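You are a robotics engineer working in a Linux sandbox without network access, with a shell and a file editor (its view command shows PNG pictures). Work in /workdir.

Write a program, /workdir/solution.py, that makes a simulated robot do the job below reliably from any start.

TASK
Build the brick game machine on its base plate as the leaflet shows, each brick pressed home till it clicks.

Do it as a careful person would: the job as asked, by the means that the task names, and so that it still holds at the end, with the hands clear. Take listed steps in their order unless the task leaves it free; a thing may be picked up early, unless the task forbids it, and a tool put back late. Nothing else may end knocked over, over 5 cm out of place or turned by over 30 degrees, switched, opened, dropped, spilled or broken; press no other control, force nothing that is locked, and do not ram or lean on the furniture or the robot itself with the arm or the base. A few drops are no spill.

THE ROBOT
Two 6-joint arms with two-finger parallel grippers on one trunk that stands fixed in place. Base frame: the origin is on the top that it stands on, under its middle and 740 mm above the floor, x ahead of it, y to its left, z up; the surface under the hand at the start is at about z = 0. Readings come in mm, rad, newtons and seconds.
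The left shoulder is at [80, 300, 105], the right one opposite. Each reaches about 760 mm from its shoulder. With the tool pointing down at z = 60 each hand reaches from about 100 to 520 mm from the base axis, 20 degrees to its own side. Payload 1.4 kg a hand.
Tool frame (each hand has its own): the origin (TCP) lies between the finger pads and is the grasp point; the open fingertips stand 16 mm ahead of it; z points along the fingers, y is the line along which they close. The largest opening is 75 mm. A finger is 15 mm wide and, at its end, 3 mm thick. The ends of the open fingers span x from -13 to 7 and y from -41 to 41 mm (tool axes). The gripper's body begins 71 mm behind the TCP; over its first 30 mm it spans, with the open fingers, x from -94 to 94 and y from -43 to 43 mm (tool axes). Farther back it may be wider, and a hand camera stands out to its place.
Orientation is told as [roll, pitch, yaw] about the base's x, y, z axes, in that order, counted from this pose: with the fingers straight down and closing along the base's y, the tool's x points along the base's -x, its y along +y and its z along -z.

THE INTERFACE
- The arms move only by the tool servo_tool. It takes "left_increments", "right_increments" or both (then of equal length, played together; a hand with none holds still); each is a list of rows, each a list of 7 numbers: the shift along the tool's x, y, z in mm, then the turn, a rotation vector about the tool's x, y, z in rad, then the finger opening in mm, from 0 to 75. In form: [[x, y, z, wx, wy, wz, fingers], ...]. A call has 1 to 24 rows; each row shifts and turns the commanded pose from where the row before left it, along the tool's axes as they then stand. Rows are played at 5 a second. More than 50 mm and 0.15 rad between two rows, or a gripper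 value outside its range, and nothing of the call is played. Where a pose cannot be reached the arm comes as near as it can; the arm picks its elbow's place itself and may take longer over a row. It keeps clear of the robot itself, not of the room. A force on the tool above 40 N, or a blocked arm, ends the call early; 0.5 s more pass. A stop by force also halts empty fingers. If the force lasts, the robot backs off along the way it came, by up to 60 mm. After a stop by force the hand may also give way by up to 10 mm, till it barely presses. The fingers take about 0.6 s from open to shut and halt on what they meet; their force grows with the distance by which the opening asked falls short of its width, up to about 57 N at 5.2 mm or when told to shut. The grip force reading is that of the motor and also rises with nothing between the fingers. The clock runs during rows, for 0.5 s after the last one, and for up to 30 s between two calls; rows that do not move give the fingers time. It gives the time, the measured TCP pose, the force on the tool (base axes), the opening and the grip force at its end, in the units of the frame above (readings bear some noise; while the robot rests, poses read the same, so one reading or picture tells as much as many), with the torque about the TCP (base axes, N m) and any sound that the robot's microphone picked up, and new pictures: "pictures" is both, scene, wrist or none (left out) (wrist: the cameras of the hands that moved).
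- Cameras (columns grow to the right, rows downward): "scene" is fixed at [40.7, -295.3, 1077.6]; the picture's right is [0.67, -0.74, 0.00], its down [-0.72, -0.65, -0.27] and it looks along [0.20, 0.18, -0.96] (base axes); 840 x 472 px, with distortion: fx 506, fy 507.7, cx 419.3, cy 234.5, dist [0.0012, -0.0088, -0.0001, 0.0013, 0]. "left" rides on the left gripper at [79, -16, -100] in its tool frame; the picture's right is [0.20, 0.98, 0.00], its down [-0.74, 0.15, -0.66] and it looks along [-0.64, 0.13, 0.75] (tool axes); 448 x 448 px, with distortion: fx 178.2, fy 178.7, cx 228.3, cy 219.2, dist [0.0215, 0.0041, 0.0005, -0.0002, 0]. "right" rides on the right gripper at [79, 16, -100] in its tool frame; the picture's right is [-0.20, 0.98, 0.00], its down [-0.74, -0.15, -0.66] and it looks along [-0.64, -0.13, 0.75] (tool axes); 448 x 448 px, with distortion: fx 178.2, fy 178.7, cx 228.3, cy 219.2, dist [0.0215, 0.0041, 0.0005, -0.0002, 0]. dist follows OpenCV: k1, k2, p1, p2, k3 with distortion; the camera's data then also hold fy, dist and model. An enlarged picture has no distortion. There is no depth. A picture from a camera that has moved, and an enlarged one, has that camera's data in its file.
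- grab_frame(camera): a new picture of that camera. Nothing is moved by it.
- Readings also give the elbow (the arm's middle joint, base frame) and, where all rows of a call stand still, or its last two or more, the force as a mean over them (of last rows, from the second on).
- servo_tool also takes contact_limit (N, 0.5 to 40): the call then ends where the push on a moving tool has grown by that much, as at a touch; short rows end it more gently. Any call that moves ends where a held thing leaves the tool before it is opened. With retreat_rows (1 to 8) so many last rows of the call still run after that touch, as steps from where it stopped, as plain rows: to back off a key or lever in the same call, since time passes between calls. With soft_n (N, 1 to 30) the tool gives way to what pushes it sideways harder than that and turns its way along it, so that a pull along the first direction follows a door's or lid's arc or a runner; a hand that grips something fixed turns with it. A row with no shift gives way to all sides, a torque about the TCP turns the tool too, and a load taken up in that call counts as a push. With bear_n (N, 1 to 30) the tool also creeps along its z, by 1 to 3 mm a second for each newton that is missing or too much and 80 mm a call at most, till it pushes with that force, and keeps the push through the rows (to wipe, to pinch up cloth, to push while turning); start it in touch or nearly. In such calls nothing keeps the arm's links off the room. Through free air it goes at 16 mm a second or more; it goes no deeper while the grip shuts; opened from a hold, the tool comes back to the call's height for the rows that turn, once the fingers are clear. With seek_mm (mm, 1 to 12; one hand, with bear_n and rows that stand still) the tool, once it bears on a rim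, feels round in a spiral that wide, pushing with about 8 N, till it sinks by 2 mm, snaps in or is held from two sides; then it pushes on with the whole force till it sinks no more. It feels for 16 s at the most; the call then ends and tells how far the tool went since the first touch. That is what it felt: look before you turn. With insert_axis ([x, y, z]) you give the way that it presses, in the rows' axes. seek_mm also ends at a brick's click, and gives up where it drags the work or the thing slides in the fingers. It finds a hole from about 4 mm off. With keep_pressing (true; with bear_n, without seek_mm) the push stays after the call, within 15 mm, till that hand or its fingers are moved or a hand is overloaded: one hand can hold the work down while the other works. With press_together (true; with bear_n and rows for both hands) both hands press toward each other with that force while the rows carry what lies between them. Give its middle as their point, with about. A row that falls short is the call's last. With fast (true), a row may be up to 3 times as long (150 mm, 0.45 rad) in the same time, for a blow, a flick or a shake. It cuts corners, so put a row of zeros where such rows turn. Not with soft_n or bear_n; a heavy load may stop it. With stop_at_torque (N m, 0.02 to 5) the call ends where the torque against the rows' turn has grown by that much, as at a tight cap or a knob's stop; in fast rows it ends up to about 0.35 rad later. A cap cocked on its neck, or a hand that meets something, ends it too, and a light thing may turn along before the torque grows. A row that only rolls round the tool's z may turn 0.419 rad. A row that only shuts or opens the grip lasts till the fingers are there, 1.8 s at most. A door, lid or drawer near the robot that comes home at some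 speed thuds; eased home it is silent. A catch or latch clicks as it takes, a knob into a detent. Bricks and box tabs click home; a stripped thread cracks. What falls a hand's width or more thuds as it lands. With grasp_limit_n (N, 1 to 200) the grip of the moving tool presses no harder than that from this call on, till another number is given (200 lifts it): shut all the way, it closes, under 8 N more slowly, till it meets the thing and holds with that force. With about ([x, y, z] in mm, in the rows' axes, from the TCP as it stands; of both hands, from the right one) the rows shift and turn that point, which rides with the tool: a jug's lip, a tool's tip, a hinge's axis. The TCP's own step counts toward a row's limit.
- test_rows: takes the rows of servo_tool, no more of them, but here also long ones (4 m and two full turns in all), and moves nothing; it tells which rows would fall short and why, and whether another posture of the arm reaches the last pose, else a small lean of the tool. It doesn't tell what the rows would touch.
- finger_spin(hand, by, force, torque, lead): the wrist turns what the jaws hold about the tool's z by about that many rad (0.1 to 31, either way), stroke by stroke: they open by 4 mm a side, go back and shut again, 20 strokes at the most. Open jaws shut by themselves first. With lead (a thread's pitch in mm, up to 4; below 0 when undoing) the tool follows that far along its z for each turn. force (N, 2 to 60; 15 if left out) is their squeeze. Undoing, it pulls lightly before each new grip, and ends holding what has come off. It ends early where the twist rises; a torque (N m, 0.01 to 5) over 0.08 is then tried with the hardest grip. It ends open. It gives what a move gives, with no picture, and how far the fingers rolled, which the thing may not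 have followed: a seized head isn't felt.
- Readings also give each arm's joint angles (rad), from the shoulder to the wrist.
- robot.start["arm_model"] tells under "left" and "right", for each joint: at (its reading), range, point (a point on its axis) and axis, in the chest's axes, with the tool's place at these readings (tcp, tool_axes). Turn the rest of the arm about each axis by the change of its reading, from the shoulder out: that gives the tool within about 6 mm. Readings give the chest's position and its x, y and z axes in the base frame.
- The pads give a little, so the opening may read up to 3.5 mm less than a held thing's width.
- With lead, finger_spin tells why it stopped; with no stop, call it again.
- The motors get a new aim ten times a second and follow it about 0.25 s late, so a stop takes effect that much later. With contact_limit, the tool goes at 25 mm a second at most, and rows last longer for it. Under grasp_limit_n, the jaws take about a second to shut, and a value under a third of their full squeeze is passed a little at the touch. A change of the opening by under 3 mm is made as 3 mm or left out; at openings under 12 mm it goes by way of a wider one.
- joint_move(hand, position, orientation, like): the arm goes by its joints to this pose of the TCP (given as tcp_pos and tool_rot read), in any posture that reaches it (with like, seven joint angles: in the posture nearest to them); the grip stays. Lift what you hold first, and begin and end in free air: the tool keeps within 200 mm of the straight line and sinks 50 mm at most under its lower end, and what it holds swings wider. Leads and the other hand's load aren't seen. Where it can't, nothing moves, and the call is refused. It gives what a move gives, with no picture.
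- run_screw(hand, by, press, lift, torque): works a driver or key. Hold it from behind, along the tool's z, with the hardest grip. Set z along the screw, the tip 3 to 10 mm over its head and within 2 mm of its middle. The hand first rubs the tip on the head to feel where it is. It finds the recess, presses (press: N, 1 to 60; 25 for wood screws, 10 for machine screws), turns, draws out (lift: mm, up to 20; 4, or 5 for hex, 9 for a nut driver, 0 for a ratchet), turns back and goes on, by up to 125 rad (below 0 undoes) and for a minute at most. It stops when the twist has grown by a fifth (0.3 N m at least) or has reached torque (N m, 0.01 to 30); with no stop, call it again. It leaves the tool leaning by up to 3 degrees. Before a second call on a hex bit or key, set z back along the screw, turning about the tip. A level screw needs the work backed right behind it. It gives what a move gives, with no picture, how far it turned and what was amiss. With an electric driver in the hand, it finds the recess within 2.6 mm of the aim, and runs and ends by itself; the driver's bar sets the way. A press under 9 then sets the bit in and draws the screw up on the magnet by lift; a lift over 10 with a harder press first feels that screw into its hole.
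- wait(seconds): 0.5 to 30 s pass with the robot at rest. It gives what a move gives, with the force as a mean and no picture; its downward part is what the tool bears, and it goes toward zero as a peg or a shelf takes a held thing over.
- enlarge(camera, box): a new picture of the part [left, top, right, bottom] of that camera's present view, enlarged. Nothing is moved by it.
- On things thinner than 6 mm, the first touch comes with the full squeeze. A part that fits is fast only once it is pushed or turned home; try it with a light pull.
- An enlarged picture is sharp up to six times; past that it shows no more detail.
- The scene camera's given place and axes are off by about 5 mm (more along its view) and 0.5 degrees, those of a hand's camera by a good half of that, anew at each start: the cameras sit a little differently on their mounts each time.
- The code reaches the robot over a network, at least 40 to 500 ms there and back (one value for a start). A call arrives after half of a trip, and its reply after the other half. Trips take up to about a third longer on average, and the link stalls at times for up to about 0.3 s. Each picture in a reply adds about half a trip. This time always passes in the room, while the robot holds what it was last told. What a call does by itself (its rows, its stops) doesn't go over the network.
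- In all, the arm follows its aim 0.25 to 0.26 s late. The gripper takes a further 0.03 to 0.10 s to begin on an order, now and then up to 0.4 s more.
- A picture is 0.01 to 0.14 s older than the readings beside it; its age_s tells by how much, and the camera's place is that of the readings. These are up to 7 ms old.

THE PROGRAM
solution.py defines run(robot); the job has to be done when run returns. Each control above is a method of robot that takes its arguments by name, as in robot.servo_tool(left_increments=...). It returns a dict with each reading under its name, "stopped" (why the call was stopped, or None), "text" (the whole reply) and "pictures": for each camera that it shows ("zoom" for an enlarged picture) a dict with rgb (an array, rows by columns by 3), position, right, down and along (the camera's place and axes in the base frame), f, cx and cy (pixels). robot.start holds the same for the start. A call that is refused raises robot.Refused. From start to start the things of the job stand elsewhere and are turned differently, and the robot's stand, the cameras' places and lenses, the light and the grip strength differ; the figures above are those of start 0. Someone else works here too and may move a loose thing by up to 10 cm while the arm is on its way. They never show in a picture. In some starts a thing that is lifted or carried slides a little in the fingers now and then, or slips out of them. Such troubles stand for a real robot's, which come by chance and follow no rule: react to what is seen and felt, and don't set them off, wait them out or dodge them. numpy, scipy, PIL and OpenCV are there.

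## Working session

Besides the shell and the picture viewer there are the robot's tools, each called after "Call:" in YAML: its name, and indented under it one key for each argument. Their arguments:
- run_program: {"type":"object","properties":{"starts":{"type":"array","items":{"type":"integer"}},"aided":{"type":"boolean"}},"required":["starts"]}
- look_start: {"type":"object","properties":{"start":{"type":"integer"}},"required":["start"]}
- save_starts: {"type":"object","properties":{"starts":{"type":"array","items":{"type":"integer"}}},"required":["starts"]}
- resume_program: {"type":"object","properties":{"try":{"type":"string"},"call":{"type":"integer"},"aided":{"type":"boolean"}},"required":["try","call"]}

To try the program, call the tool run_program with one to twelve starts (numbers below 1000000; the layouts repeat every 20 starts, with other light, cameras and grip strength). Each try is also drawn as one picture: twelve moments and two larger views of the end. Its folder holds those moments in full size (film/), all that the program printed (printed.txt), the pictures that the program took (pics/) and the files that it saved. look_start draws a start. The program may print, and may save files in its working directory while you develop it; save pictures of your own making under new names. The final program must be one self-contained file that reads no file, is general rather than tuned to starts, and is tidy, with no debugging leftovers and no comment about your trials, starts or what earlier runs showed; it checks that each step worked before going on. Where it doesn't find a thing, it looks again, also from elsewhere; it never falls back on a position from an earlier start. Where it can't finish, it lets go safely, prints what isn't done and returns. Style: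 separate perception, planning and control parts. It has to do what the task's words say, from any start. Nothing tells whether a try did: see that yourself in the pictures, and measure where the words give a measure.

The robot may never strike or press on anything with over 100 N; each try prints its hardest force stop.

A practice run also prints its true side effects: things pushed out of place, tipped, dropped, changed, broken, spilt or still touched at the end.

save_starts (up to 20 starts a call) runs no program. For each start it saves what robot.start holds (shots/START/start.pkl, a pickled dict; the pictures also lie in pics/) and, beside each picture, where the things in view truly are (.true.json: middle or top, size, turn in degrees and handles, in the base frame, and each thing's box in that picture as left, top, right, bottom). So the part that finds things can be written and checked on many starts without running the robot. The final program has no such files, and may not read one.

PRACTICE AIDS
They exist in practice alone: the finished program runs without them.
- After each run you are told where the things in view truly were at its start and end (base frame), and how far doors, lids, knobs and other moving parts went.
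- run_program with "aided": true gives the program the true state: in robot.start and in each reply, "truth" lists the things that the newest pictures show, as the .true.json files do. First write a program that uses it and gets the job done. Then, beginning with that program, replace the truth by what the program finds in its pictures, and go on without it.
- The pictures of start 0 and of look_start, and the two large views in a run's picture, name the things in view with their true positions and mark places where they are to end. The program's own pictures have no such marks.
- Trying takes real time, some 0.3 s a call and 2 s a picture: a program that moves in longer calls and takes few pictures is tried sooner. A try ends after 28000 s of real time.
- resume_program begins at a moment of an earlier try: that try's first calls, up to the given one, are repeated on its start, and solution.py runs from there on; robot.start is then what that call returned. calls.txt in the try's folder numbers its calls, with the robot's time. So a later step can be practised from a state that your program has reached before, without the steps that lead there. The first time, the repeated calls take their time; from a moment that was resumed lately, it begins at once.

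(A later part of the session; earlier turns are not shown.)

```bash
cd /workdir && cat src/35_find.py && cat tmp/recview.py && cat tmp/t113.py
```

```text
# =============================================================================
# Perception: finding the board and the things on the table
# =============================================================================

def chroma(picture):
    """Logarithms of brightness, of red over green and of blue over green."""
    red, green, blue = np.log(picture.smooth + 8).transpose(2, 0, 1)
    return green, red - green, blue - green


def morph(mask, operation, width):
    if width > 25:
        small = cv2.resize(np.float32(mask), None, fx=0.5, fy=0.5, interpolation=cv2.INTER_AREA) > 0.4
        return cv2.resize(np.float32(morph(small, operation, width / 2)), mask.shape[::-1]) > 0.5
    disc = cv2.getStructuringElement(cv2.MORPH_ELLIPSE, (max(3, int(width) | 1),) * 2)
    return cv2.morphologyEx(mask.astype(np.uint8), operation, disc) > 0


def colour_masks(picture, hidden, scale):
    """Where each colour shows. Neutral pieces stand out from table and board by their shade or their studs."""
    light, red, blue = chroma(picture)
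    tint = red + 0.52 * blue - 0.045
    tint -= np.median(np.append(tint[np.abs(tint) < 0.14], 0))
    yellow = (blue < -0.62) & (red < 0.75)
    rosy = (tint > 0.13) & ~morph(yellow, cv2.MORPH_DILATE, 2 * scale)
    purple = morph(morph(rosy & (blue > 0.45 * red), cv2.MORPH_OPEN, 3), cv2.MORPH_DILATE, 30 * scale)
    purple &= rosy & ((red < 0.75) | (blue > 0.45 * red))
    masks = {"purple": purple, "red": rosy & ~purple, "teal": (tint < -0.13) & (red < 0.05), "yellow": yellow}
    masks = {colour: morph(morph(mask, cv2.MORPH_OPEN, 3), cv2.MORPH_CLOSE, 6 * scale) for colour, mask in masks.items()}
    vivid = np.any(list(masks.values()), 0)
    rough = cv2.morphologyEx(light, cv2.MORPH_GRADIENT, np.ones((max(3, int(2 * scale)),) * 2)) > 0.16
    bright = light > np.percentile(light, 50)
    dimness = np.median(light[bright]) - light
    cool = red - blue < np.percentile((red - blue)[bright], 85) - 0.22
    free = ~morph(vivid, cv2.MORPH_DILATE, 4 * scale) & ~hidden
    for colour, shade in (("black", dimness > 1.05), ("white", False), ("grey", cool & (dimness > 0.2))):
        solid = morph(morph((rough | shade) & free, cv2.MORPH_CLOSE, 12 * scale), cv2.MORPH_OPEN, 8 * scale)
        masks[colour] = morph(solid, cv2.MORPH_ERODE, 2 * scale) & ~vivid
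    masks["grey"] = morph(morph(masks["grey"], cv2.MORPH_CLOSE, 20 * scale), cv2.MORPH_OPEN, 14 * scale)
    return masks


def find_board(pictures, plate, cell=3.0):
    """The board's rectangle around the base plate, placed where the colour turns warmest across its edges."""
    def level_grid(low, high):
        x, y = np.mgrid[low[0]:high[0] + 1:cell, low[1]:high[1] + 1:cell]
        return np.dstack([x, y, np.full(x.shape, BOARD_HEIGHT)])

    def placed(angle):
        shape = np.float32(np.clip(Board(turn(angle * Z)).inside(around) / cell + 0.5, 0, 1))
        match = prior * cv2.filter2D(votes, -1, shape - cv2.blur(shape, (11, 11)), borderType=cv2.BORDER_CONSTANT)
        return match.max(), Board(pose(rot(angle * Z), grid.reshape(-1, 3)[match.argmax()] * (X + Y)))

    grid, around = level_grid([0, -900], [700, 900]), level_grid(*np.outer([-cell, cell], BOARD_HALF // cell + 18))
    votes = np.zeros(grid.shape[:2], np.float32)
    for picture in pictures:
        light, red, blue = chroma(picture)
        plain = (light > np.median(light) - 0.4) & (np.abs(red + 0.52 * blue) < 0.2) & (blue > -0.55)
        pixels = picture.project(apply(inverse(picture.frame), grid))
        weight = np.float32(picture.contains(pixels) & (sample(np.float32(plain), pixels) > 0.5))
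        warmth = sample(red - blue, pixels) * weight
        votes += warmth - weight * cv2.blur(warmth, (11, 11)) / (cv2.blur(weight, (11, 11)) + 1e-6)
    off_plate = np.abs(grid - plate.centre)[..., :2] / BOARD_HALF
    prior = (off_plate < [1, 0.5]).all(-1) * (1 - off_plate[..., 1] ** 2 / 4)
    return max(map(placed, np.linspace(-0.1, 0.1, 21)), key=lambda option: option[0])[1]


class Finder:
    """Finds things in a picture: patches of colour suggest poses, and the edges decide among them."""

    def __init__(self, picture, board, obstacles=()):
        self.picture, self.board, self.to_camera = picture, board, inverse(picture.frame)
        coarse = np.moveaxis(np.mgrid[2:picture.size[1]:4, 2:picture.size[0]:4][::-1], 0, -1)
        ground = apply(self.to_camera, picture.on_level(coarse.reshape(-1, 2), 0))
        screens = picture.screens + [solid.moved(self.to_camera) for solid in obstacles]
        shadows = [solid.blocks(ground, ORIGIN, 2) for solid in screens]
        self.screens = [solid for solid, shadow in zip(screens, shadows) if shadow.any()]
        hidden = np.any(shadows, 0) | (norm(ground) > 700)
        self.hidden = cv2.resize(np.uint8(hidden).reshape(coarse.shape[:2]), picture.size) > 0
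        self.masks = colour_masks(picture, self.hidden, self.scale(picture.on_level(picture.size / 2, BOARD_HEIGHT)))

    def scale(self, point):
        return self.picture.f / np.clip(apply(self.to_camera, point)[2], 60, 600)

    def pixels(self, frame, points):
        return self.picture.project(apply(self.to_camera @ frame, points))

    def silhouette(self, thing, margin=0):
        image = np.zeros(self.hidden.shape, np.uint8)
        for corners in thing.shape.lumps:
            cv2.fillConvexPoly(image, cv2.convexHull(np.int32(self.pixels(thing.frame, corners) * 4)), 1, shift=2)
        return morph(image, cv2.MORPH_DILATE, 2 * margin * self.scale(thing.centre)) if margin else image > 0

    def mask(self, shape):
        return np.any([self.masks[part.kind.colour] for part in shape.parts], 0) & ~self.hidden

    def find(self, shapes, about=None):
        """All things of these shapes, which share their colours; about limits the heading."""
        left, found = self.mask(shapes[0]), []
        while True:
            count, labels, stats, _ = cv2.connectedComponentsWithStats(np.uint8(morph(left, cv2.MORPH_OPEN, 5)))
            if count == 1:
                return found
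            index = 1 + stats[1:, cv2.CC_STAT_AREA].argmax()
            patch = labels == index
            thing = self._identify(shapes, patch, about)
            if thing and self.silhouette(thing).sum() < 0.7 * patch.sum():
                thing = self._identify(shapes, patch & self.silhouette(thing, 5), about) or thing
                thing.score -= 0.15 * self._cut_off(patch)
            if thing is None:
                left &= ~patch
            else:
                found.append(thing)
                left &= ~self.silhouette(thing, 2.5)

    def _cut_off(self, patch):
        return np.pad(self.hidden[1:-1, 1:-1], 1, constant_values=True)[morph(patch, cv2.MORPH_DILATE, 3)].any()

    def _guesses(self, shapes, middle, about):
        """Ways that a thing may rest with its centre at the pixel."""
        for shape in shapes:
            supports = self.board.supports(self.picture.on_level(middle, 15)) if self.board else [(BOARD_HEIGHT, ORIGIN)]
            for rest, (level, lean) in itertools.product(shape.rests, supports):
                place = shift(self.picture.on_level(middle, level + rest.height)) @ turn(lean)
                for angle in rest.headings if about is None else about + np.arange(-0.7, 0.75, 0.1):
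                    yield shape, rest, level, place @ turn(Z * angle) @ rest.frame

    def _ranked(self, shapes, patch, middle, about):
        """The guesses, each slid to where it covers the patch best; the best of each sort comes first."""
        shrink = min(1.0, 28 / np.sqrt(patch.sum()))
        left, top, width, height = cv2.boundingRect(np.uint8(patch))
        border = 30 if self._cut_off(patch) else 7
        origin = np.array([left, top]) * shrink - border
        worth = cv2.warpAffine(np.float32(np.where(patch, 1, self.hidden - 1.0)), np.c_[np.eye(2) * shrink, -origin],
                               (int(width * shrink) + 2 * border, int(height * shrink) + 2 * border))
        best = {}
        for shape, rest, level, frame in self._guesses(shapes, middle, about):
            hull = cv2.convexHull(np.float32(self.pixels(frame, shape.extremes) * shrink))[:, 0]
            size = np.ptp(hull, axis=0).astype(int)[::-1] + 2
            if (size > worth.shape).any():
                continue
            stencil = cv2.fillConvexPoly(np.zeros(size, np.float32), np.int32((hull - hull.min(0)) * 4), 1, shift=2)
            _, gain, _, at = cv2.minMaxLoc(cv2.matchTemplate(worth, stencil, cv2.TM_CCORR))
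            centre = apply(frame, shape.centre)
            slid = self.picture.on_level(middle + (at + origin - hull.min(0)) / shrink, centre[2])
            sort = shape, id(rest), level, rest.headings[-1] > 4 and frame[1, 0] + frame[1, 2] > 0
            if gain > best.get(sort, (0,))[0]:
                best[sort] = gain, shape, rest, level, shift(slid - centre) @ frame
        ranked = sorted(best.values(), key=lambda entry: -entry[0] * (1 - entry[2].rarity / 2))
        return [entry[1:] for entry in ranked[:8] if entry[0] > 0.75 * ranked[0][0]]

    def _identify(self, shapes, patch, about):
        spots = self.picture.on_level(np.argwhere(patch)[:, ::-1], 15)
        areas = apply(self.to_camera, spots)[:, 2] ** 3 / self.picture.f ** 2 / self.picture.frame[2, 3]
        place = areas @ spots / areas.sum()
        if not 110 < areas.sum() < 60000 or place[0] < 0 or self.board and self.board.before_leaflet(place) < 0:
            return None
        things = []
        for shape, rest, level, frame in self._ranked(shapes, patch, self.pixels(pose(), place), about):
            tilt = 0.05 if self.board is None else 0.12 if 0 < level < BOARD_HEIGHT else 0.012
            covariance = spread([3, 3, 2 if self.board else 12], [tilt, tilt, 0.1], shape.centre, frame[:3, :3].T)
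            fit = Fitter(self.picture, shape.search_outline, self.screens).fit(self.to_camera @ frame, covariance, 2)
            thing = Thing(shape, self.picture.frame @ fit.frame)
            inside, around = self.silhouette(thing), self.silhouette(thing, 5)
            overlap = (inside & patch).sum() / max(1, ((inside | patch & around) & ~self.hidden).sum())
            in_view = self.picture.contains(self.pixels(thing.frame, shape.extremes)).mean()
            in_view *= 1 - (around & self.hidden).sum() / max(1, around.sum())
            off_rest = norm((thing.frame - frame)[2] @ np.c_[np.eye(4, 3) * 0.5 / (tilt + 0.05), [*shape.centre / 5, 1 / 5]])
            if rest.rarity == 0:
                studs = 0.15 * ((fit.score if fit.rim_score is None else fit.rim_score) - 0.7)
            else:
                studs = 0 if fit.rim_score is None else 0.3 * (min(fit.rim_score, 0.6) - 0.3)
            thing.score = (overlap + fit.score) / 2 + studs - rest.rarity / 2 - 0.04 * off_rest ** 2 * bool(self.board)
            if overlap > 0.45 and fit.score > 0.3 and self._shade_suits(shape.kind.colour, inside, around):
                things.append((thing.score - rest.rarity / 2 - 0.1 * (1 - in_view), thing, 1 - in_view))
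        _, thing, unseen = max(things, key=lambda entry: entry[0], default=(0, None, 0))
        if thing:
            thing.score -= unseen * (0.3 if thing.kind is BASE_PLATE else 0.7)
        return thing

    def _shade_suits(self, colour, inside, around):
        light = self.picture.smooth[..., 1]
        return colour != "white" or np.percentile(light[inside], 75) > 0.75 * np.median(light[around & ~inside])
exec(open('/workdir/tmp/show.py').read().split("if __name__")[0])
import types
def station_of(R,snap=0):
    st=Station(types.SimpleNamespace(start=R['start']));S=R['snaps'][sorted(R['snaps'])[snap]]
    for a,d in zip(st.arms,S['arms']):
        d=dict(d);a.calibration.mount=d.pop('mount');a.calibration.offsets=d.pop('offsets');a.__dict__.update(d)
    w=st.world;w.board=Board(S['board']);w.model=Thing(model_shape(LEAFLET[:S['model'][1]]),S['model'][0])
    w.pieces=[Thing(piece_shape(KN[n]),f,.8) for n,f in S['pieces']]
    return st
def view_of(st,v):
    d=dict(v['data']);d['rgb']=cv2.imdecode(d['rgb'],1)
    return View(d,next(a for a in st.arms if a.hand==v['hand']).calibration,v['q'],np.zeros(6),v['opening'])
def survey_count(r):
    import re
    return 1+int(re.search(r' v(\d+)\] board',open(f'/workdir/runs/{r}/dev.txt').read())[1])
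DEVRUNS=sorted((d.split('/')[-2] for d in glob.glob('/workdir/runs/0[4-9]*_start*/rec.pkl') if d.split('/')[-2][:3] in('040','041','046','048','067','070')),key=lambda r:(int(r[9:])%20,-int(r[:3])))
exec(open("/workdir/tmp/recview.py").read())
ims=[];seen=set()
for d in sorted(glob.glob('/workdir/runs/0[67]*_start*/rec.pkl'),key=lambda d:int(d.split('start')[1].split('/')[0])%20):
    r=d.split('/')[-2];L=int(r[9:])%20
    if L in seen or r[:3] in('068','069'): continue
    seen.add(L);R=rec(r);B=R['views'][-1]['board'];row=[]
    st=station_of(R);P=[view_of(st,v).picture() for v in R['views'][:survey_count(r)]]
    for side in(1,-1):
        x,y=np.mgrid[270:130:-1.,side*200+75:side*200-75:-1.];G=apply(B,np.dstack([x,y,0*x]).reshape(-1,3)).reshape(*x.shape,3)
        best=None
        for p in P:
            u=p.project(apply(inverse(p.frame),G));w=p.contains(u);s=w[50:125,45:105].mean()+.3*w.mean()
            if best is None or s>best[0]:best=s,p,u,w
        _,p,u,w=best;im=np.ascontiguousarray((sample(p.rgb,u)*w[...,None])[...,::-1]).astype(np.uint8)
        cv2.line(im,(75,0),(75,140),(0,255,0),1);cv2.line(im,(0,90),(150,90),(0,255,0),1);cv2.putText(im,f'{L}{"LR"[side<0]}',(2,134),0,.45,(0,0,255));im[0]=im[:,0]=255
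        ims.append(im)
    if L==5:print(B[:2,3],apply(inverse(B),np.array([566,351,12.])),Board(B).before_leaflet(np.array([566,351,12.])))
sheet(ims,10)
```

```bash
cd /workdir && cat src/55_grasps.py
```

```text
# =============================================================================
# Planning: grasps, and the way of each piece from the table to its place
# =============================================================================

STANDOFF = 42.0
SET_DOWN_COST = 6.0
EASY_COST = 13.0
FINGER_CONE = np.concatenate([height * (0.3 * ring(8) + Z) for height in (0, 15, 30, 45)])


@dataclass(eq=False)
class Grasp:
    tool: np.ndarray  # in the piece's frame
    width: float
    facing: int       # the side of the piece that the camera is on
    pitch: float      # lean of the tool about the line along which the fingers close
    on_studs: bool = False
    skew: tuple = (0, 0, 0)  # the turn that the closing fingers will give the piece

    @property
    def across(self):
        """The piece's axis between the faces that are gripped."""
        return rot(self.skew).T @ self.tool[:3, 1]

    @property
    def opening(self):
        """For the approach. A grasp of the studs begins with the fingertips on the piece's top."""
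        return self.width + 4 if self.on_studs else min(FULL_OPENING, self.width + 14 + 22 * norm(self.skew))

    @property
    def release(self):
        return self.width + (2.5 if self.on_studs else 6)


def facings(kind):
    """Index, yaw and gripped width for each side that a piece can be taken from."""
    count = 16 if kind.form == "round" else 4
    for index in range(count):
        if index % 2 or kind.form != "slope":
            yield index, 2 * np.pi * index / count, 2 * kind.half[1 - index % 2]


def tip_corners(tool):
    return apply(tool, [(x, 0, TIP) for x in (FINGER_SECTIONS[0][1], 6.5)])


def engaged_studs(part):
    """The studs that the part is pressed onto, in its own frame."""
    studs = apply(inverse(part.frame), np.concatenate([apply(other.frame, other.kind.studs) for other in LEAFLET]))
    return studs[(np.abs(studs) < [*part.kind.half, 1]).all(1)]


@functools.cache
def building_grasps(part):
    """Grasps from above whose pads lie about over the middle of the studs that take the part."""
    kind, middle = part.kind, engaged_studs(part).mean(0)
    lopsided = norm(middle) > 1
    loads = [0.6 * middle, -0.6 * middle] if lopsided else [middle]
    depths = (2, 1.5) if kind.height == PLATE_HEIGHT else (4, 11) if lopsided else (5, 8.5)
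    grasps = []
    for (facing, yaw, width), pitch, load in itertools.product(facings(kind), np.arange(-0.75, 0.5, 0.15), loads):
        holds = [(width, *depths, False)]
        if len(kind.studs) == 2 and facing % 2 and abs(pitch) < 0.35:
            holds.append((PITCH + 2 * STUD_RADIUS, 1.5, kind.height + 0.6, True))
        for gripped, pad, lowest, on_studs in holds:
            tool = tool_pose(load, yaw, pitch)
            tool = tool @ shift([-0.5, -load @ tool[:3, 1], pad - TIP])
            tool[2, 3] += lowest - tip_corners(tool)[:, 2].min()
            grasps.append(Grasp(tool, gripped, facing, pitch, on_studs))
    return grasps


@functools.cache
def moving_grasps(kind):
    """Grasps from all around, with the fingertips short of the faces that the piece may lie on."""
    thin, is_round = kind.height == PLATE_HEIGHT, kind.form == "round"
    margins, past_middle = [1.5 if thin or is_round else 4, 0, 1 if thin else 6], 6 if is_round else 4
    grasps = []
    for (facing, yaw, width), pitch in itertools.product(facings(kind), np.radians(np.arange(-180, 180, 10))):
        tool = tool_pose(ORIGIN, 0, pitch) @ shift([-0.5, 0, past_middle - TIP])
        ahead = np.sign(tool[:3, 2]) * (np.abs(tool[:3, 2]) > 0.3)
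        excess = (tip_corners(tool) * ahead).max(0) + margins - [kind.half[facing % 2], 0, kind.height / 2]
        tool = shift(kind.centre) @ turn(Z * yaw) @ shift(-ahead * np.maximum(excess, 0)) @ tool
        grasps.append(Grasp(tool, width, facing, pitch))
    return grasps


def skewed(grasps, piece):
    """For a piece in a tight place: the narrow grasps, turned a little about the vertical."""
    middle = shift(piece.kind.centre)
    return [replace(grasp, tool=middle @ turn(skew) @ inverse(middle) @ grasp.tool, skew=skew)
            for grasp in grasps if grasp.width < 40 for skew in np.outer([-0.35, -0.18, 0.18, 0.35], piece.frame[2, :3])]


def away_from_neighbours(part, others):
    """The level way, in the model's axes, that leads from the part away from those beside it."""
    def blocked(way):
        points = apply(part.frame, part.kind.studs * (X + Y) + PLATE_HEIGHT / 4 * Z) + way * PITCH * 0.6
        return any((other.kind.solid.distance(apply(inverse(other.frame), points)) < 0).any() for other in others)

    return sum((-way for way in (X, Y, -X, -Y) if blocked(way)), ORIGIN)


def upright_edges(parts, level):
    """Points along the parts' upright edges, as far as these stand above a level."""
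    corners = np.concatenate([apply(part.frame, part.kind.solid.corners) for part in parts])
    points = (corners[:, None] - np.outer(np.arange(0, BRICK_HEIGHT, 2), Z)).reshape(-1, 3)
    return points[points[:, 2] > level + 1]


def filled(parts, points):
    """Whether one of the points lies in one of the parts."""
    return any((part.kind.solid.distance(apply(inverse(part.frame), points)) < 0.5).any() for part in parts)


def juts_out(part):
    """Whether there is air below the studs that take the part, so that a hard push would pry its bearer off."""
    foot = apply(part.frame, engaged_studs(part)[0])
    return not all(filled(LEAFLET, foot - depth * Z) for depth in np.arange(1, foot[2], PLATE_HEIGHT))


def rising_forces(part):
    """A light touch, then small steps from where the part's studs may go in up to what they can need."""
    count = len(engaged_studs(part))
    most = min(7 + 5 * count, 6 + 3.5 * count if juts_out(part) else HARDEST_PRESS)
    return [3.5, *np.arange(max(2 * count + 1, 5), most - 0.5, 1 + count / 2), most]


@dataclass(eq=False)
class PressingSpot:
    part: Part
    top: np.ndarray  # in the model's frame
    forces: np.ndarray


def spots_on(part, parts):
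    """Where fingertips can press one of the parts home, its middle before its ends."""
    studs = engaged_studs(part)
    if juts_out(part):
        groups, forces = studs[:, None], np.arange(3, 10, 1.5)
    else:
        groups = [studs] + [studs[studs[:, 0] * way > 0] for way in (-1, 1)]
        forces = np.arange(4, min(14 + 3.5 * len(studs), HARDEST_PRESS + 1), 5)
    on_studs = part.kind.studs.min(0) - 3.5 * (X + Y), part.kind.studs.max(0) + 3.5 * (X + Y)
    tops = [apply(part.frame, np.clip(group.mean(0), *on_studs) + STUD_HEIGHT * Z) for group in groups]
    return [PressingSpot(part, top, forces) for top in tops if not filled(parts, top + FINGER_CONE)]


def spots_on_bearer(part, parts):
    foot = apply(part.frame, engaged_studs(part)) - Z
    return [spot for other in parts if filled([other], foot) for spot in spots_on(other, parts)]


def spots_for_loose_part(parts):
    """The newest part's first. Jutting parts come last, and only while their bearer can be pressed as well."""
    return [spot for part in sorted(parts[:0:-1], key=juts_out) if not juts_out(part) or spots_on_bearer(part, parts)
            for spot in spots_on(part, parts)]


def free_places(arms, world, without=None):
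    """Level places with room around them: one that both arms reach, and one before each arm."""
    things = [thing for thing in world.things if thing is not without]
    places = np.concatenate([table_cells(side, 0, 380) for side in HANDS.values()])
    places[:, 2] = world.board.height(places)
    places = places[(np.abs(world.board.inside(places)) > 52) & (world.board.depths(places)[:, 2] > 0)]
    room = Blocks([each for thing in things for each in thing.blocks] + stand_blocks(arms)).distances(places)
    merit = np.minimum(room, 85) + 0.4 * np.minimum(norm(places - world.model.frame[:3, 3]), 190) - 1000 * (room < 45)
    strain = [0.3 * np.maximum(np.abs(norm(places - arm.chain.base) - 340) - 60, 0) for arm in arms]
    return places[sorted({(merit - each).argmax() for each in (np.max(strain, 0), *strain)})]


def spots_at(places, rests):
    return [shift(place + rest.height * Z) @ turn(Z * angle) @ rest.frame
            for rest in rests for place in places for angle in np.arange(12) * np.pi / 6]


def spots_as_held(arms, world, arm):
    """Where the piece in this arm's hand could be laid, the least change of posture first."""
    def change(spot):
        q = arm.calibration.solve(spot @ inverse(arm.held.frame))
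        return np.inf if q is None else norm(q - arm.q) + 3 * (1 - spot[2, 2])

    return sorted(spots_at(free_places(arms, world), arm.held.shape.all_rests), key=change)


@dataclass
class Move:
    """Take a piece, then build it in or, if a spot is given, set it down there."""
    cost: float
    piece: Thing
    arm: object
    grasp: Grasp
    spot: np.ndarray = None


def cheapest_first(moves):
    return sorted((move for move in moves if move.cost < np.inf), key=lambda move: move.cost)


def least_cost(moves):
    return min((move.cost for move in moves), default=np.inf)


class Planner:
    """Plans for one part of the leaflet in the world as it now stands. Moves like those tried before cost more."""

    def __init__(self, arms, world, part, tried=()):
        self.arms, self.world, self.part, self.kind, self.tried = arms, world, part, part.kind, tried
        self.exact = {arm: Space(arm, arms, world, world.things) for arm in arms}
        self.open_side = away_from_neighbours(part, world.model.shape.parts)
        self.edges = upright_edges(world.model.shape.parts, part.frame[2, 3])
        self.building_cost = functools.cache(self._building_cost)

    def seat(self, arm, grasp, held=None):
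        """Cost and pose of the best of the equal ways to seat a piece. One that is held already gets more leeway."""
        lenient, tool_in_piece = (1, inverse(held.frame)) if held else (0, grasp.tool)
        slack = LEAST_SLACK - 0.03 * lenient
        space, load, force = self.exact[arm], engaged_studs(self.part).mean(0), rising_forces(self.part)[-1]
        best = np.inf, None
        for target in equal_poses(self.kind, self.part.frame):
            tool, to_tool = self.world.model.frame @ target @ tool_in_piece, inverse(target @ tool_in_piece)
            point, edges = apply(to_tool @ self.part.frame, load), apply(to_tool, self.edges)
            off_load = abs((apply(tool, point) - apply(tool, (TIP - 4) * Z)) @ np.cross(Z, tool[:3, 1]))
            q = space.posture(tool, slack)
            if off_load > 6.5 or q is None or space.posture(shift(30 * Z) @ tool, slack) is None:
                continue
            # The pads give, so the shut fingers would come down on a neighbour that is flush with the gripped faces.
            edge_gap = finger_edge_gap(edges[np.abs(np.abs(edges[:, 1]) - grasp.width / 2) < 2]) + 1.5 * lenient
            aim, gap = pressing_aim(arm.chain, q, point, HARDEST_PRESS), space.clearance(q, grasp.release)
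            if arm.chain.slack(aim) > slack - 0.04 and gap > -0.9 * lenient and edge_gap > 0.8:
                strain = (norm(arm.chain.jacobian(q, point)[2, 3:]) / 60) ** 2 + off_load / 4 + 0.15 / arm.chain.slack(q)
                to_eye = to_tool[:3, :3].T @ unit(arm.calibration.mount[:3, 3] - point)
                poor_view = 30 * max(0, 0.55 - to_eye[2]) + 5 * max(0, -to_eye @ self.open_side)
                cramped = 2 / (1 + gap) + 4 / (1 + edge_gap) + space.balking(q, point, force, grasp.width) / 2
                best = min(best, (strain + poor_view + cramped, target), key=lambda option: option[0])
        return best

    def _building_cost(self, arm, grasp):
        return self.seat(arm, grasp)[0] + 3 * grasp.on_studs + (grasp.width > 40)

    def _handicap(self, arm, grasp, frame):
        likeness = [(0.4 + 0.6 * np.exp(-(wrap(move.grasp.pitch - grasp.pitch) / 0.3) ** 2))
                    * (1 if norm(move.piece.frame[:3, 3] - frame[:3, 3]) < 30 else 0.6)
                    for move in self.tried if move.arm is arm and move.grasp.facing == grasp.facing]
        return sum(likeness) ** 2

    def _hold_cost(self, space, frame, grasp):
        tool, opening = frame @ grasp.tool, grasp.opening
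        lean, roll = 1 + tool[2, 2], abs(tool[2, 1])
        if lean > 0.5 or roll > (0.2 if self.kind.form == "round" else 0.47):
            return np.inf
        if grasp.on_studs and (frame[2, 2] < 0.995 or not space.arm.chain.swings_steeply(frame[:3, 3])):
            return np.inf
        q, above = space.posture(tool), space.posture(shift(STANDOFF * Z) @ tool)
        if q is None or above is None or space.room_clearance(q, opening) < -3:
            return np.inf
        gap = space.room_clearance(space.arm.calibration.solve(shift(3 * Z) @ tool), opening)
        own_gap = min(space.own_clearance(q, opening), space.own_clearance(above, opening))
        if gap < 0.5 or own_gap < -5 or space.room_clearance(above, opening) < 3:
            return np.inf
        awkward = 4 * lean + roll * (30 if self.kind.height == PLATE_HEIGHT else 8) + 8 * norm(grasp.skew)
        cramped = 6 / (1 + gap) + max(0, 25 - own_gap) / 2.5 + 0.1 / space.arm.chain.slack(q)
        return awkward + cramped + self._handicap(space.arm, grasp, frame)

    def _holds(self, spaces, frame, grasps):
        """The cost of each arm and grasp that can take a piece lying at this pose."""
        costs = {(space.arm, grasp): self._hold_cost(space, frame, grasp) for space in spaces for grasp in grasps}
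        return {hold: cost for hold, cost in costs.items() if cost < np.inf}

    def _direct(self, spaces, piece):
        holds = self._holds(spaces, piece.frame, building_grasps(self.part))
        return [Move(cost + self.building_cost(*hold), piece, *hold) for hold, cost in holds.items()]

    def _by_way_of_table(self, spaces, piece):
        """The first moves of series that set the piece down once, twice or three times before it is built in."""
        def first_moves(holds, goals):
            for (arm, grasp), cost in holds.items():
                options = [(to_go + there_cost + 20 * wrap(grasp.pitch - other.pitch) ** 2, spot)
                           for to_go, spot, there in goals for (other_arm, other), there_cost in there.items()
                           if arm is other_arm and grasp.facing == other.facing and abs(wrap(grasp.pitch - other.pitch)) < 0.36]
                to_go, spot = min(options, key=lambda option: option[0], default=(np.inf, None))
                yield Move(cost + SET_DOWN_COST + to_go, piece, arm, grasp, spot)

        places, grasps = free_places(self.arms, self.world, piece), moving_grasps(self.kind)
        start = self._holds(spaces, piece.frame, grasps + skewed(grasps, piece))
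        goals = [(least_cost(self._direct(spaces, Thing(piece.shape, spot))), spot)
                 for spot in spots_at(places, piece.shape.rests[:1])]
        goals = [(cost, spot, self._holds(spaces, spot, grasps)) for cost, spot in goals if cost < np.inf]
        yield list(first_moves(start, goals))
        if start:
            stops = [(spot, self._holds(spaces, spot, grasps)) for spot in spots_at(places, piece.shape.all_rests)]
            for _ in range(2):
                goals = [(least_cost(first_moves(holds, goals)), spot, holds) for spot, holds in stops]
                yield list(first_moves(start, goals))

    def moves(self):
        """Moves with any of the pieces of the part's kind, the best first."""
        spaces = {piece: [Space(arm, self.arms, self.world, [t for t in self.world.things if t is not piece], 2.0)
                          for arm in self.arms] for piece in self.world.pieces if piece.kind is self.kind}
        direct = {piece: self._direct(spaces[piece], piece) for piece in spaces}
        yield from cheapest_first(move for moves in direct.values() for move in moves if move.cost <= EASY_COST)
        for piece in sorted(direct, key=lambda piece: least_cost(direct[piece])):
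            others = [move for move in direct[piece] if move.cost > EASY_COST]
            for detours in self._by_way_of_table(spaces[piece], piece):
                yield from cheapest_first(others + detours)
                others = []


def best_heading(arms, world):
    """The base plate's pose, of its four equal ones, in which the parts are easiest to seat."""
    def effort(frame):
        total = 0
        for count, part in enumerate(LEAFLET[1:], 1):
            planner = Planner(arms, World(world.board, Thing(model_shape(LEAFLET[:count]), frame)), part)
            grasps = [grasp for grasp in building_grasps(part) if grasp.facing < 4 and -0.7 < grasp.pitch < 0.2]
            costs = [min(planner.building_cost(arm, grasp) for grasp in grasps) for arm in arms]
            total += min(*costs, 100) + 0.3 * min(max(costs), 10)
        return total - 8 * frame[0, 1]

    return min(equal_poses(BASE_PLATE, world.model.frame), key=effort)
```

```bash
cd /workdir && cat src/65_station.py src/80_job.py; ls runs/072_start1405 runs/072_start1405/film; cat runs/072_start1405/printed.txt
```

```text
# =============================================================================
# Control: taking the arms about the table and looking around
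# =============================================================================

class Station:
    """Both arms and what they know of the table. One arm works while the other is parked."""

    def __init__(self, robot):
        self.sounds = []
        self.arms = [Arm(robot, hand, self.sounds) for hand in HANDS]
        self.world = World()
        self.scans = itertools.count()
        self.last_driven = None

    def space(self, arm, without=None):
        return Space(arm, self.arms, self.world, [thing for thing in self.world.things if thing is not without])

    def obstacles(self, with_model=True):
        return solids(stand_blocks(self.arms) + (self.world.model.blocks if with_model else []))

    def working_arm_first(self):
        return sorted(self.arms, key=lambda arm: -norm(arm.q - PARKED))

    def _take_over(self, arm):
        if arm is not self.last_driven:
            arm.reset_aim()
            self.last_driven = arm

    def _go(self, arm, q):
        self._take_over(arm)
        load = arm.held.extremes if arm.held else NO_LOAD
        for _ in range(3):
            if arm.follow(self.space(arm).route(arm.q, q, max(arm.opening, arm.fingers), load)):
                return
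            arm.swing_up(20)
        raise OutOfReach(f"the {arm.hand} arm finds no way")

    def park(self, arm):
        if np.abs(arm.q - PARKED).max() > 0.08:
            self._go(arm, PARKED)

    def travel(self, arm, q, opening=None):
        """Takes an arm to a posture. Its fingers, if empty, go to the opening once they have room for that."""
        for other in self.arms:
            if other is not arm:
                self.park(other)
        if opening is not None and not arm.held:
            space = self.space(arm)
            if min(space.room_clearance(arm.q, each) for each in np.linspace(arm.opening, opening, 5)) < 0:
                self._take_over(arm)
                arm.swing_up(25)
            arm.fingers = opening
        self._go(arm, q)

    def can_take(self, move):
        """Asks the robot whether it lets the hand come to a grasp, if that lies close to the robot itself."""
        arm, opening, tool = move.arm, move.grasp.opening, move.piece.frame @ move.grasp.tool
        q, above = (arm.calibration.solve(shift(height * Z) @ tool) for height in (0, STANDOFF))
        space = self.space(arm)
        if min(space.own_clearance(q, opening), space.own_clearance(above, opening)) > 30:
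            return True
        for each in self.working_arm_first():
            self.park(each)
        self._take_over(arm)
        arm.grip(opening)
        drawn_back = np.r_[above[0], DRAWN_BACK, above[5]]
        way = [*np.linspace(arm.aim, drawn_back, 3)[1:], *np.linspace(drawn_back, above, 4)[1:-1]]
        return arm.allows(way, [above, above + arm.lead(above - drawn_back), q + arm.lead(q - above),
                                q + arm.lead(arm.SHOULDER), q + arm.lead(above - q)])

    def measure_mount(self, arm):
        """Finds how the camera sits on the hand, against backgrounds until one shows the fingertips well."""
        results = []
        for x, y in ((330, 260), (300, 190), (380, 200), (270, 280)):
            self.travel(arm, arm.posture(tool_pose([x, arm.side * y, 110])))
            tips = np.concatenate([solid.corners for solid in finger_solids(FULL_OPENING, 1)])
            results.append(mount_from_fingertips(arm.look(apply(arm.tool, tips), 20)))
            if results[-1][1] > 0.5:
                break
        arm.calibration.set_mount(max(results, key=lambda result: result[1])[0])

    def scan(self, near, far):
        """Views of the table between near and far to each arm's side; no far means past the board's end."""
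        views, board = [], self.world.board
        for arm in self.working_arm_first():
            cells = table_cells(arm.side, near, far or board.extent(arm.side) + 70)
            for q, area in self.space(arm).cover(cells, next(self.scans)) if len(cells) else ():
                self.travel(arm, q, FULL_OPENING)
                views.append(arm.take(area))
        return views

    def _views(self, arm, postures, points, margin=12.0):
        """A view of the points from each of the postures that the arm gets to."""
        for q in postures:
            try:
                self.travel(arm, q, FULL_OPENING)
            except OutOfReach:
                continue
            yield arm.look(points, margin)

    def overviews(self, centre, radius):
        """Views of the surroundings of a point, one after the other and each from elsewhere."""
        for arm in sorted(self.arms, key=lambda arm: norm(arm.chain.base - centre)):
            yield from self._views(arm, self.space(arm).diverse_viewpoints(centre, 3, (240, 300, 380)), centre + ring(8) * radius)

    def _plate_sightings(self, plate):
        sightings = []
        for arm in self.working_arm_first():
            postures = self.space(arm).diverse_viewpoints(plate.centre, 6, (200, 260, 320, 380))
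            for view in self._views(arm, sorted(postures, key=lambda q: q[5]), plate.extremes, 25):
                found = Finder(view.picture(), None, self.obstacles(False)).find([plate.shape])
                sightings += [Sighting(view, thing) for thing in found if thing.score > SURE]
        return sightings

    def _still_there(self, sighting):
        """Whether a second look from the same place shows the base plate as the sighting did."""
        arm, plate = next(arm for arm in self.arms if arm.calibration is sighting.view.calibration), sighting.thing
        self.travel(arm, sighting.view.q)
        seen = refit_model(arm.look(plate.extremes, 25).picture(), plate, plate.shape.centre, True)
        return seen.score > FAIR_FIT and norm((seen.centre - plate.centre)[:2]) < 7

    def _piece_sightings(self, views, least_score, kinds=KIT):
        obstacles = self.obstacles()
        return group_sightings([Sighting(view, thing) for view in views
                                for thing in pieces_in(view, self.world.board, obstacles, kinds)
                                if thing.score > least_score], 35)

    def survey(self):
        """Calibrates arms and cameras, and finds base plate, board and pieces."""
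        world, calibrations = self.world, [arm.calibration for arm in self.arms]
        for arm in self.arms:
            self.measure_mount(arm)
        views = self.scan(-100, 390)
        plates = [thing for view in views
                  for thing in Finder(view.picture(), None, self.obstacles(False)).find([model_shape(LEAFLET[:1])])]
        for plate in sorted(plates, key=lambda thing: -thing.score)[:3]:
            sightings = self._plate_sightings(plate)
            if len(sightings) >= 5:
                break
        else:
            raise Setback("the base plate was not found")
        if not self._still_there(sightings[0]):
            raise Setback("the base plate was moved while it was measured")
        world.model = Thing(model_shape(LEAFLET[:1]), calibrate(calibrations, sightings))
        world.board = find_board((view.picture() for view in views), world.model)
        views += self.scan(400, None)
        world.model.frame = calibrate(calibrations, sightings, self._piece_sightings(views, 0.65))
        world.board = find_board((view.picture() for view in views), world.model)
        world.pieces = [group[0].thing for group in self._piece_sightings(views, SURE - 0.02)]

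    def look_around(self, centre, kind):
        """Takes stock of the pieces near a point, from more sides as long as none of the kind shows."""
        for view in self.overviews(centre, 130):
            found = [group[0].thing for group in self._piece_sightings([view], SURE - 0.02)]
            self.world.renew(found)
            if any(thing.kind is kind and norm(thing.centre - centre) < 130 for thing in found):
                return

    def search_table(self, kind):
        """Looks over the whole table for a piece of this kind, then more closely at whatever may be one."""
        likely = [group[0].thing for group in self._piece_sightings(self.scan(-100, None), 0.4, [kind])]
        self.world.renew([thing for thing in likely if thing.score > SURE])
        for thing in sorted(likely, key=lambda thing: thing.kind.look != kind.look)[:6]:
            if not any(piece.kind is kind for piece in self.world.pieces):
                self.look_around(thing.centre, kind)

    def find_model(self):
        """Finds the model anew, as it may have been moved or have lost its last parts: nearby, then on the whole table."""
        def views():
            yield from ((view, heading(model.frame)) for view in self.overviews(model.centre, 150))
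            yield from ((view, None) for view in self.scan(-100, None))

        model = self.world.model
        shapes = list(dict.fromkeys(model.shape.minus(model.shape.parts[:0:-1][:count]) for count in (0, 1, 3)))
        for view, about in views():
            found = Finder(view.picture(), self.world.board, self.obstacles(False)).find(shapes, about)
            best = max(found, key=lambda thing: thing.score, default=None)
            if best and best.score > 0.62:
                model.frame = best.frame
                return
        raise ModelMoved("the model was not found")

    def inspect_model(self):
        """Checks the uncovered parts. One that no view shows in its place counts as a loose piece again."""
        model = self.world.model
        doubtful, strays, located = model.shape.uncovered(), {}, False
        for view in self.overviews(model.centre, 75) if doubtful else ():
            picture = view.picture()
            seen = refit_model(picture, model, model.shape.centre, True)
            if seen.score < FAIR_FIT:
                continue
            model.frame, located = seen.frame, True
            for part in list(doubtful):
                piece, in_place = part_as_seen(picture, model, part)
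                strays[part] = strays.get(part) or piece
                if in_place:
                    doubtful.remove(part)
            if not doubtful:
                break
        if doubtful and not located:
            raise ModelMoved("the model is not where it was")
        model.shape = model.shape.minus(doubtful)
        for part in doubtful:
            print(f"The {part.kind.name} is not in its place")
            if strays[part]:
                self.world.pieces.append(strays[part])
            else:
                self.look_around(model.frame[:3, 3], part.kind)


# =============================================================================
# The job
# =============================================================================

class Job:
    """Works through the leaflet, part by part."""

    TRIES = 24

    def __init__(self, robot):
        self.station = Station(robot)
        self.arms, self.world = self.station.arms, self.station.world
        self.troubles = Setback, robot.Refused
        self.loose = 0         # parts that have yet to click
        self.silent = 0        # how many of them were pressed in vain
        self.newest = None     # the part that was put on last, until it is made fast
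        self.unsettled = False  # whether something was heard to pop or fall

    @property
    def built(self):
        return self.world.model.shape.parts if self.world.model else ()

    @property
    def missing(self):
        return [part for part in LEAFLET[1:] if part not in self.built]

    def persist(self, step, *arguments):
        """Repeats a step until it tells that it is done, tidying up after each setback."""
        for _ in range(self.TRIES):
            try:
                if step(*arguments):
                    return
            except self.troubles as trouble:
                print(f"Setback: {trouble}")
                self.recover(isinstance(trouble, ModelMoved))
        raise Setback("too many tries have failed")

    def recover(self, model_moved=False):
        """Gets the hands empty and into free air, and finds the model again if need be."""
        for tries_left in (2, 1, 0):
            try:
                for arm in self.station.working_arm_first():
                    self.free_hand(arm)
                self.station.last_driven = None
                if model_moved:
                    self.station.find_model()
                    self.station.inspect_model()
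                return
            except self.troubles as trouble:
                if isinstance(trouble, ModelMoved) and not tries_left:
                    raise LookupError(trouble) from trouble
                print(f"Setback: {trouble}")

    def free_hand(self, arm):
        if arm.held and arm.opening > 5:
            arm.relax()
            arm.rise(30)
            set_down(self.station, arm, spots_as_held(self.arms, self.world, arm))
            return
        lost, arm.held = arm.held, None
        if self.station.space(arm).room_clearance(arm.q, arm.opening) < 12:
            arm.relax()
            arm.grip(min(arm.opening + 5, FULL_OPENING))
            arm.rise(30)
        if lost:
            self.station.look_around(np.r_[apply(arm.tool, lost.centre)[:2], BOARD_HEIGHT], lost.kind)

    def prepare(self):
        self.station.survey()
        self.world.model.frame = best_heading(self.arms, self.world)
        return True

    def advance(self, tried):
        """Moves a piece on its way to the next place of the model; tells whether it is there."""
        self.secure()
        part = self.missing[0]
        self.world.settle()
        moves = itertools.islice(Planner(self.arms, self.world, part, tried).moves(), 60)
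        move = next(filter(self.station.can_take, moves), None)
        if move is None:
            self.station.search_table(part.kind)
            return False
        arm = move.arm
        tried.append(move)
        pick_up(self.station, move)
        if move.spot is not None:
            set_down(self.station, arm, [move.spot, *spots_as_held(self.arms, self.world, arm)])
            return False
        _, target = Planner(self.arms, self.world, part).seat(arm, move.grasp, arm.held)
        if target is None:
            raise Setback(f"the {part.kind.name} cannot be seated as it is held")
        try:
            Seating(self.station, arm, part, target).run()
        except self.troubles:
            if part in self.missing:
                raise
            self.recover()
        self.newest = part
        return True

    def listen(self):
        """Counts in the sounds since the last time. A part that comes loose pops once for each that bears it."""
        sounds = self.station.sounds
        pops = [sound for sound, _ in itertools.groupby(sounds)].count("pop")
        self.loose = max(self.loose + pops - sounds.count("click"), int(sounds[-1:] == ["pop"]))
        self.unsettled |= any(sound != "click" for sound in sounds)
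        sounds.clear()

    def press_home(self, spots, owed):
        """Presses on one spot after the other as long as more than so many clicks are owed."""
        while spots and self.loose > owed:
            spot = spots.pop(0)
            press_with_fingertips(self.station, spot)
            self.listen()
            self.steady_bearer(spot.part)
        return True

    def steady_bearer(self, part):
        """Each push on a jutting part levers on its bearer, which is therefore pressed down again."""
        if juts_out(part):
            self.persist(self.press_home, spots_on_bearer(part, self.built)[:1], -1)

    def make_fast(self, part):
        """Gets the click that a new part owes."""
        clicked = "click" in self.station.sounds
        self.loose += 1
        self.listen()
        self.steady_bearer(part)
        if not clicked:
            self.persist(self.press_home, spots_on(part, self.built), self.loose - 1)

    def secure(self):
        """Presses home what has come loose, and inspects the model if there is doubt about it."""
        for _ in range(3):
            self.listen()
            self.persist(self.press_home, spots_for_loose_part(self.built), self.silent)
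            if self.loose > self.silent or self.unsettled:
                self.persist(self.inspect)
            self.silent = self.loose
            if not self.station.sounds:
                return

    def inspect(self):
        count = len(self.missing)
        self.station.inspect_model()
        self.loose, self.unsettled = max(0, self.loose + count - len(self.missing)), False
        return True

    def build(self):
        self.persist(self.prepare)
        for _ in range(2 * len(LEAFLET)):
            self.persist(self.advance, [])
            self.make_fast(self.newest)
            print(f"Step {self.newest.step}: the {self.newest.kind.name} is on")
            self.unsettled |= not self.missing
            self.secure()
            if not self.missing:
                return

    def finish(self):
        self.recover()
        for arm in self.arms:
            self.station.park(arm)

    def report(self):
        if self.loose:
            print(f"Not confirmed: {self.loose} of the parts gave no click, even when pressed again")
        for part in self.missing:
            print(f"Not done: the {part.kind.name} of step {part.step} is not built in")


def run(robot):
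    job = Job(robot)
    for stage in (job.build, job.finish):
        try:
            stage()
        except Exception as trouble:
            print(f"Giving up: {trouble}")
    job.report()
runs/072_start1405:
calls.txt
film
film.png
pics
printed.txt
solution.py

runs/072_start1405/film:
00_0s.png
01_78s.png
02_194s.png
03_375s.png
04_733s.png
05_1008s.png
06_1406s.png
07_1918s.png
08_2620s.png
09_3062s.png
10_3576s.png
11_4090s.png
Step 2: the purple 2x4 brick is on
Step 2: the purple 2x4 brick is on
Step 3: the purple 2x4 brick is on
Setback: the black 2x2 brick does not lie as it was seen before
Setback: the black 2x2 brick does not lie as it was seen before
Giving up: too many tries have failed
Not done: the black 2x2 brick of step 3 is not built in
Not done: the purple 1x2 brick of step 4 is not built in
Not done: the purple 1x2 brick of step 4 is not built in
Not done: the purple 2x4 brick of step 5 is not built in
Not done: the purple 2x4 brick of step 5 is not built in
Not done: the purple 1x4 brick of step 6 is not built in
Not done: the teal sloped brick of step 6 is not built in
Not done: the black 2x4 plate of step 7 is not built in
Not done: the white 1x2 plate of step 8 is not built in
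Not done: the red round brick of step 8 is not built in
Not done: the teal 2x4 brick of step 9 is not built in
Not done: the purple 1x4 brick of step 10 is not built in
Not done: the yellow 2x4 brick of step 10 is not built in
Not done: the purple 2x4 plate of step 11 is not built in
```

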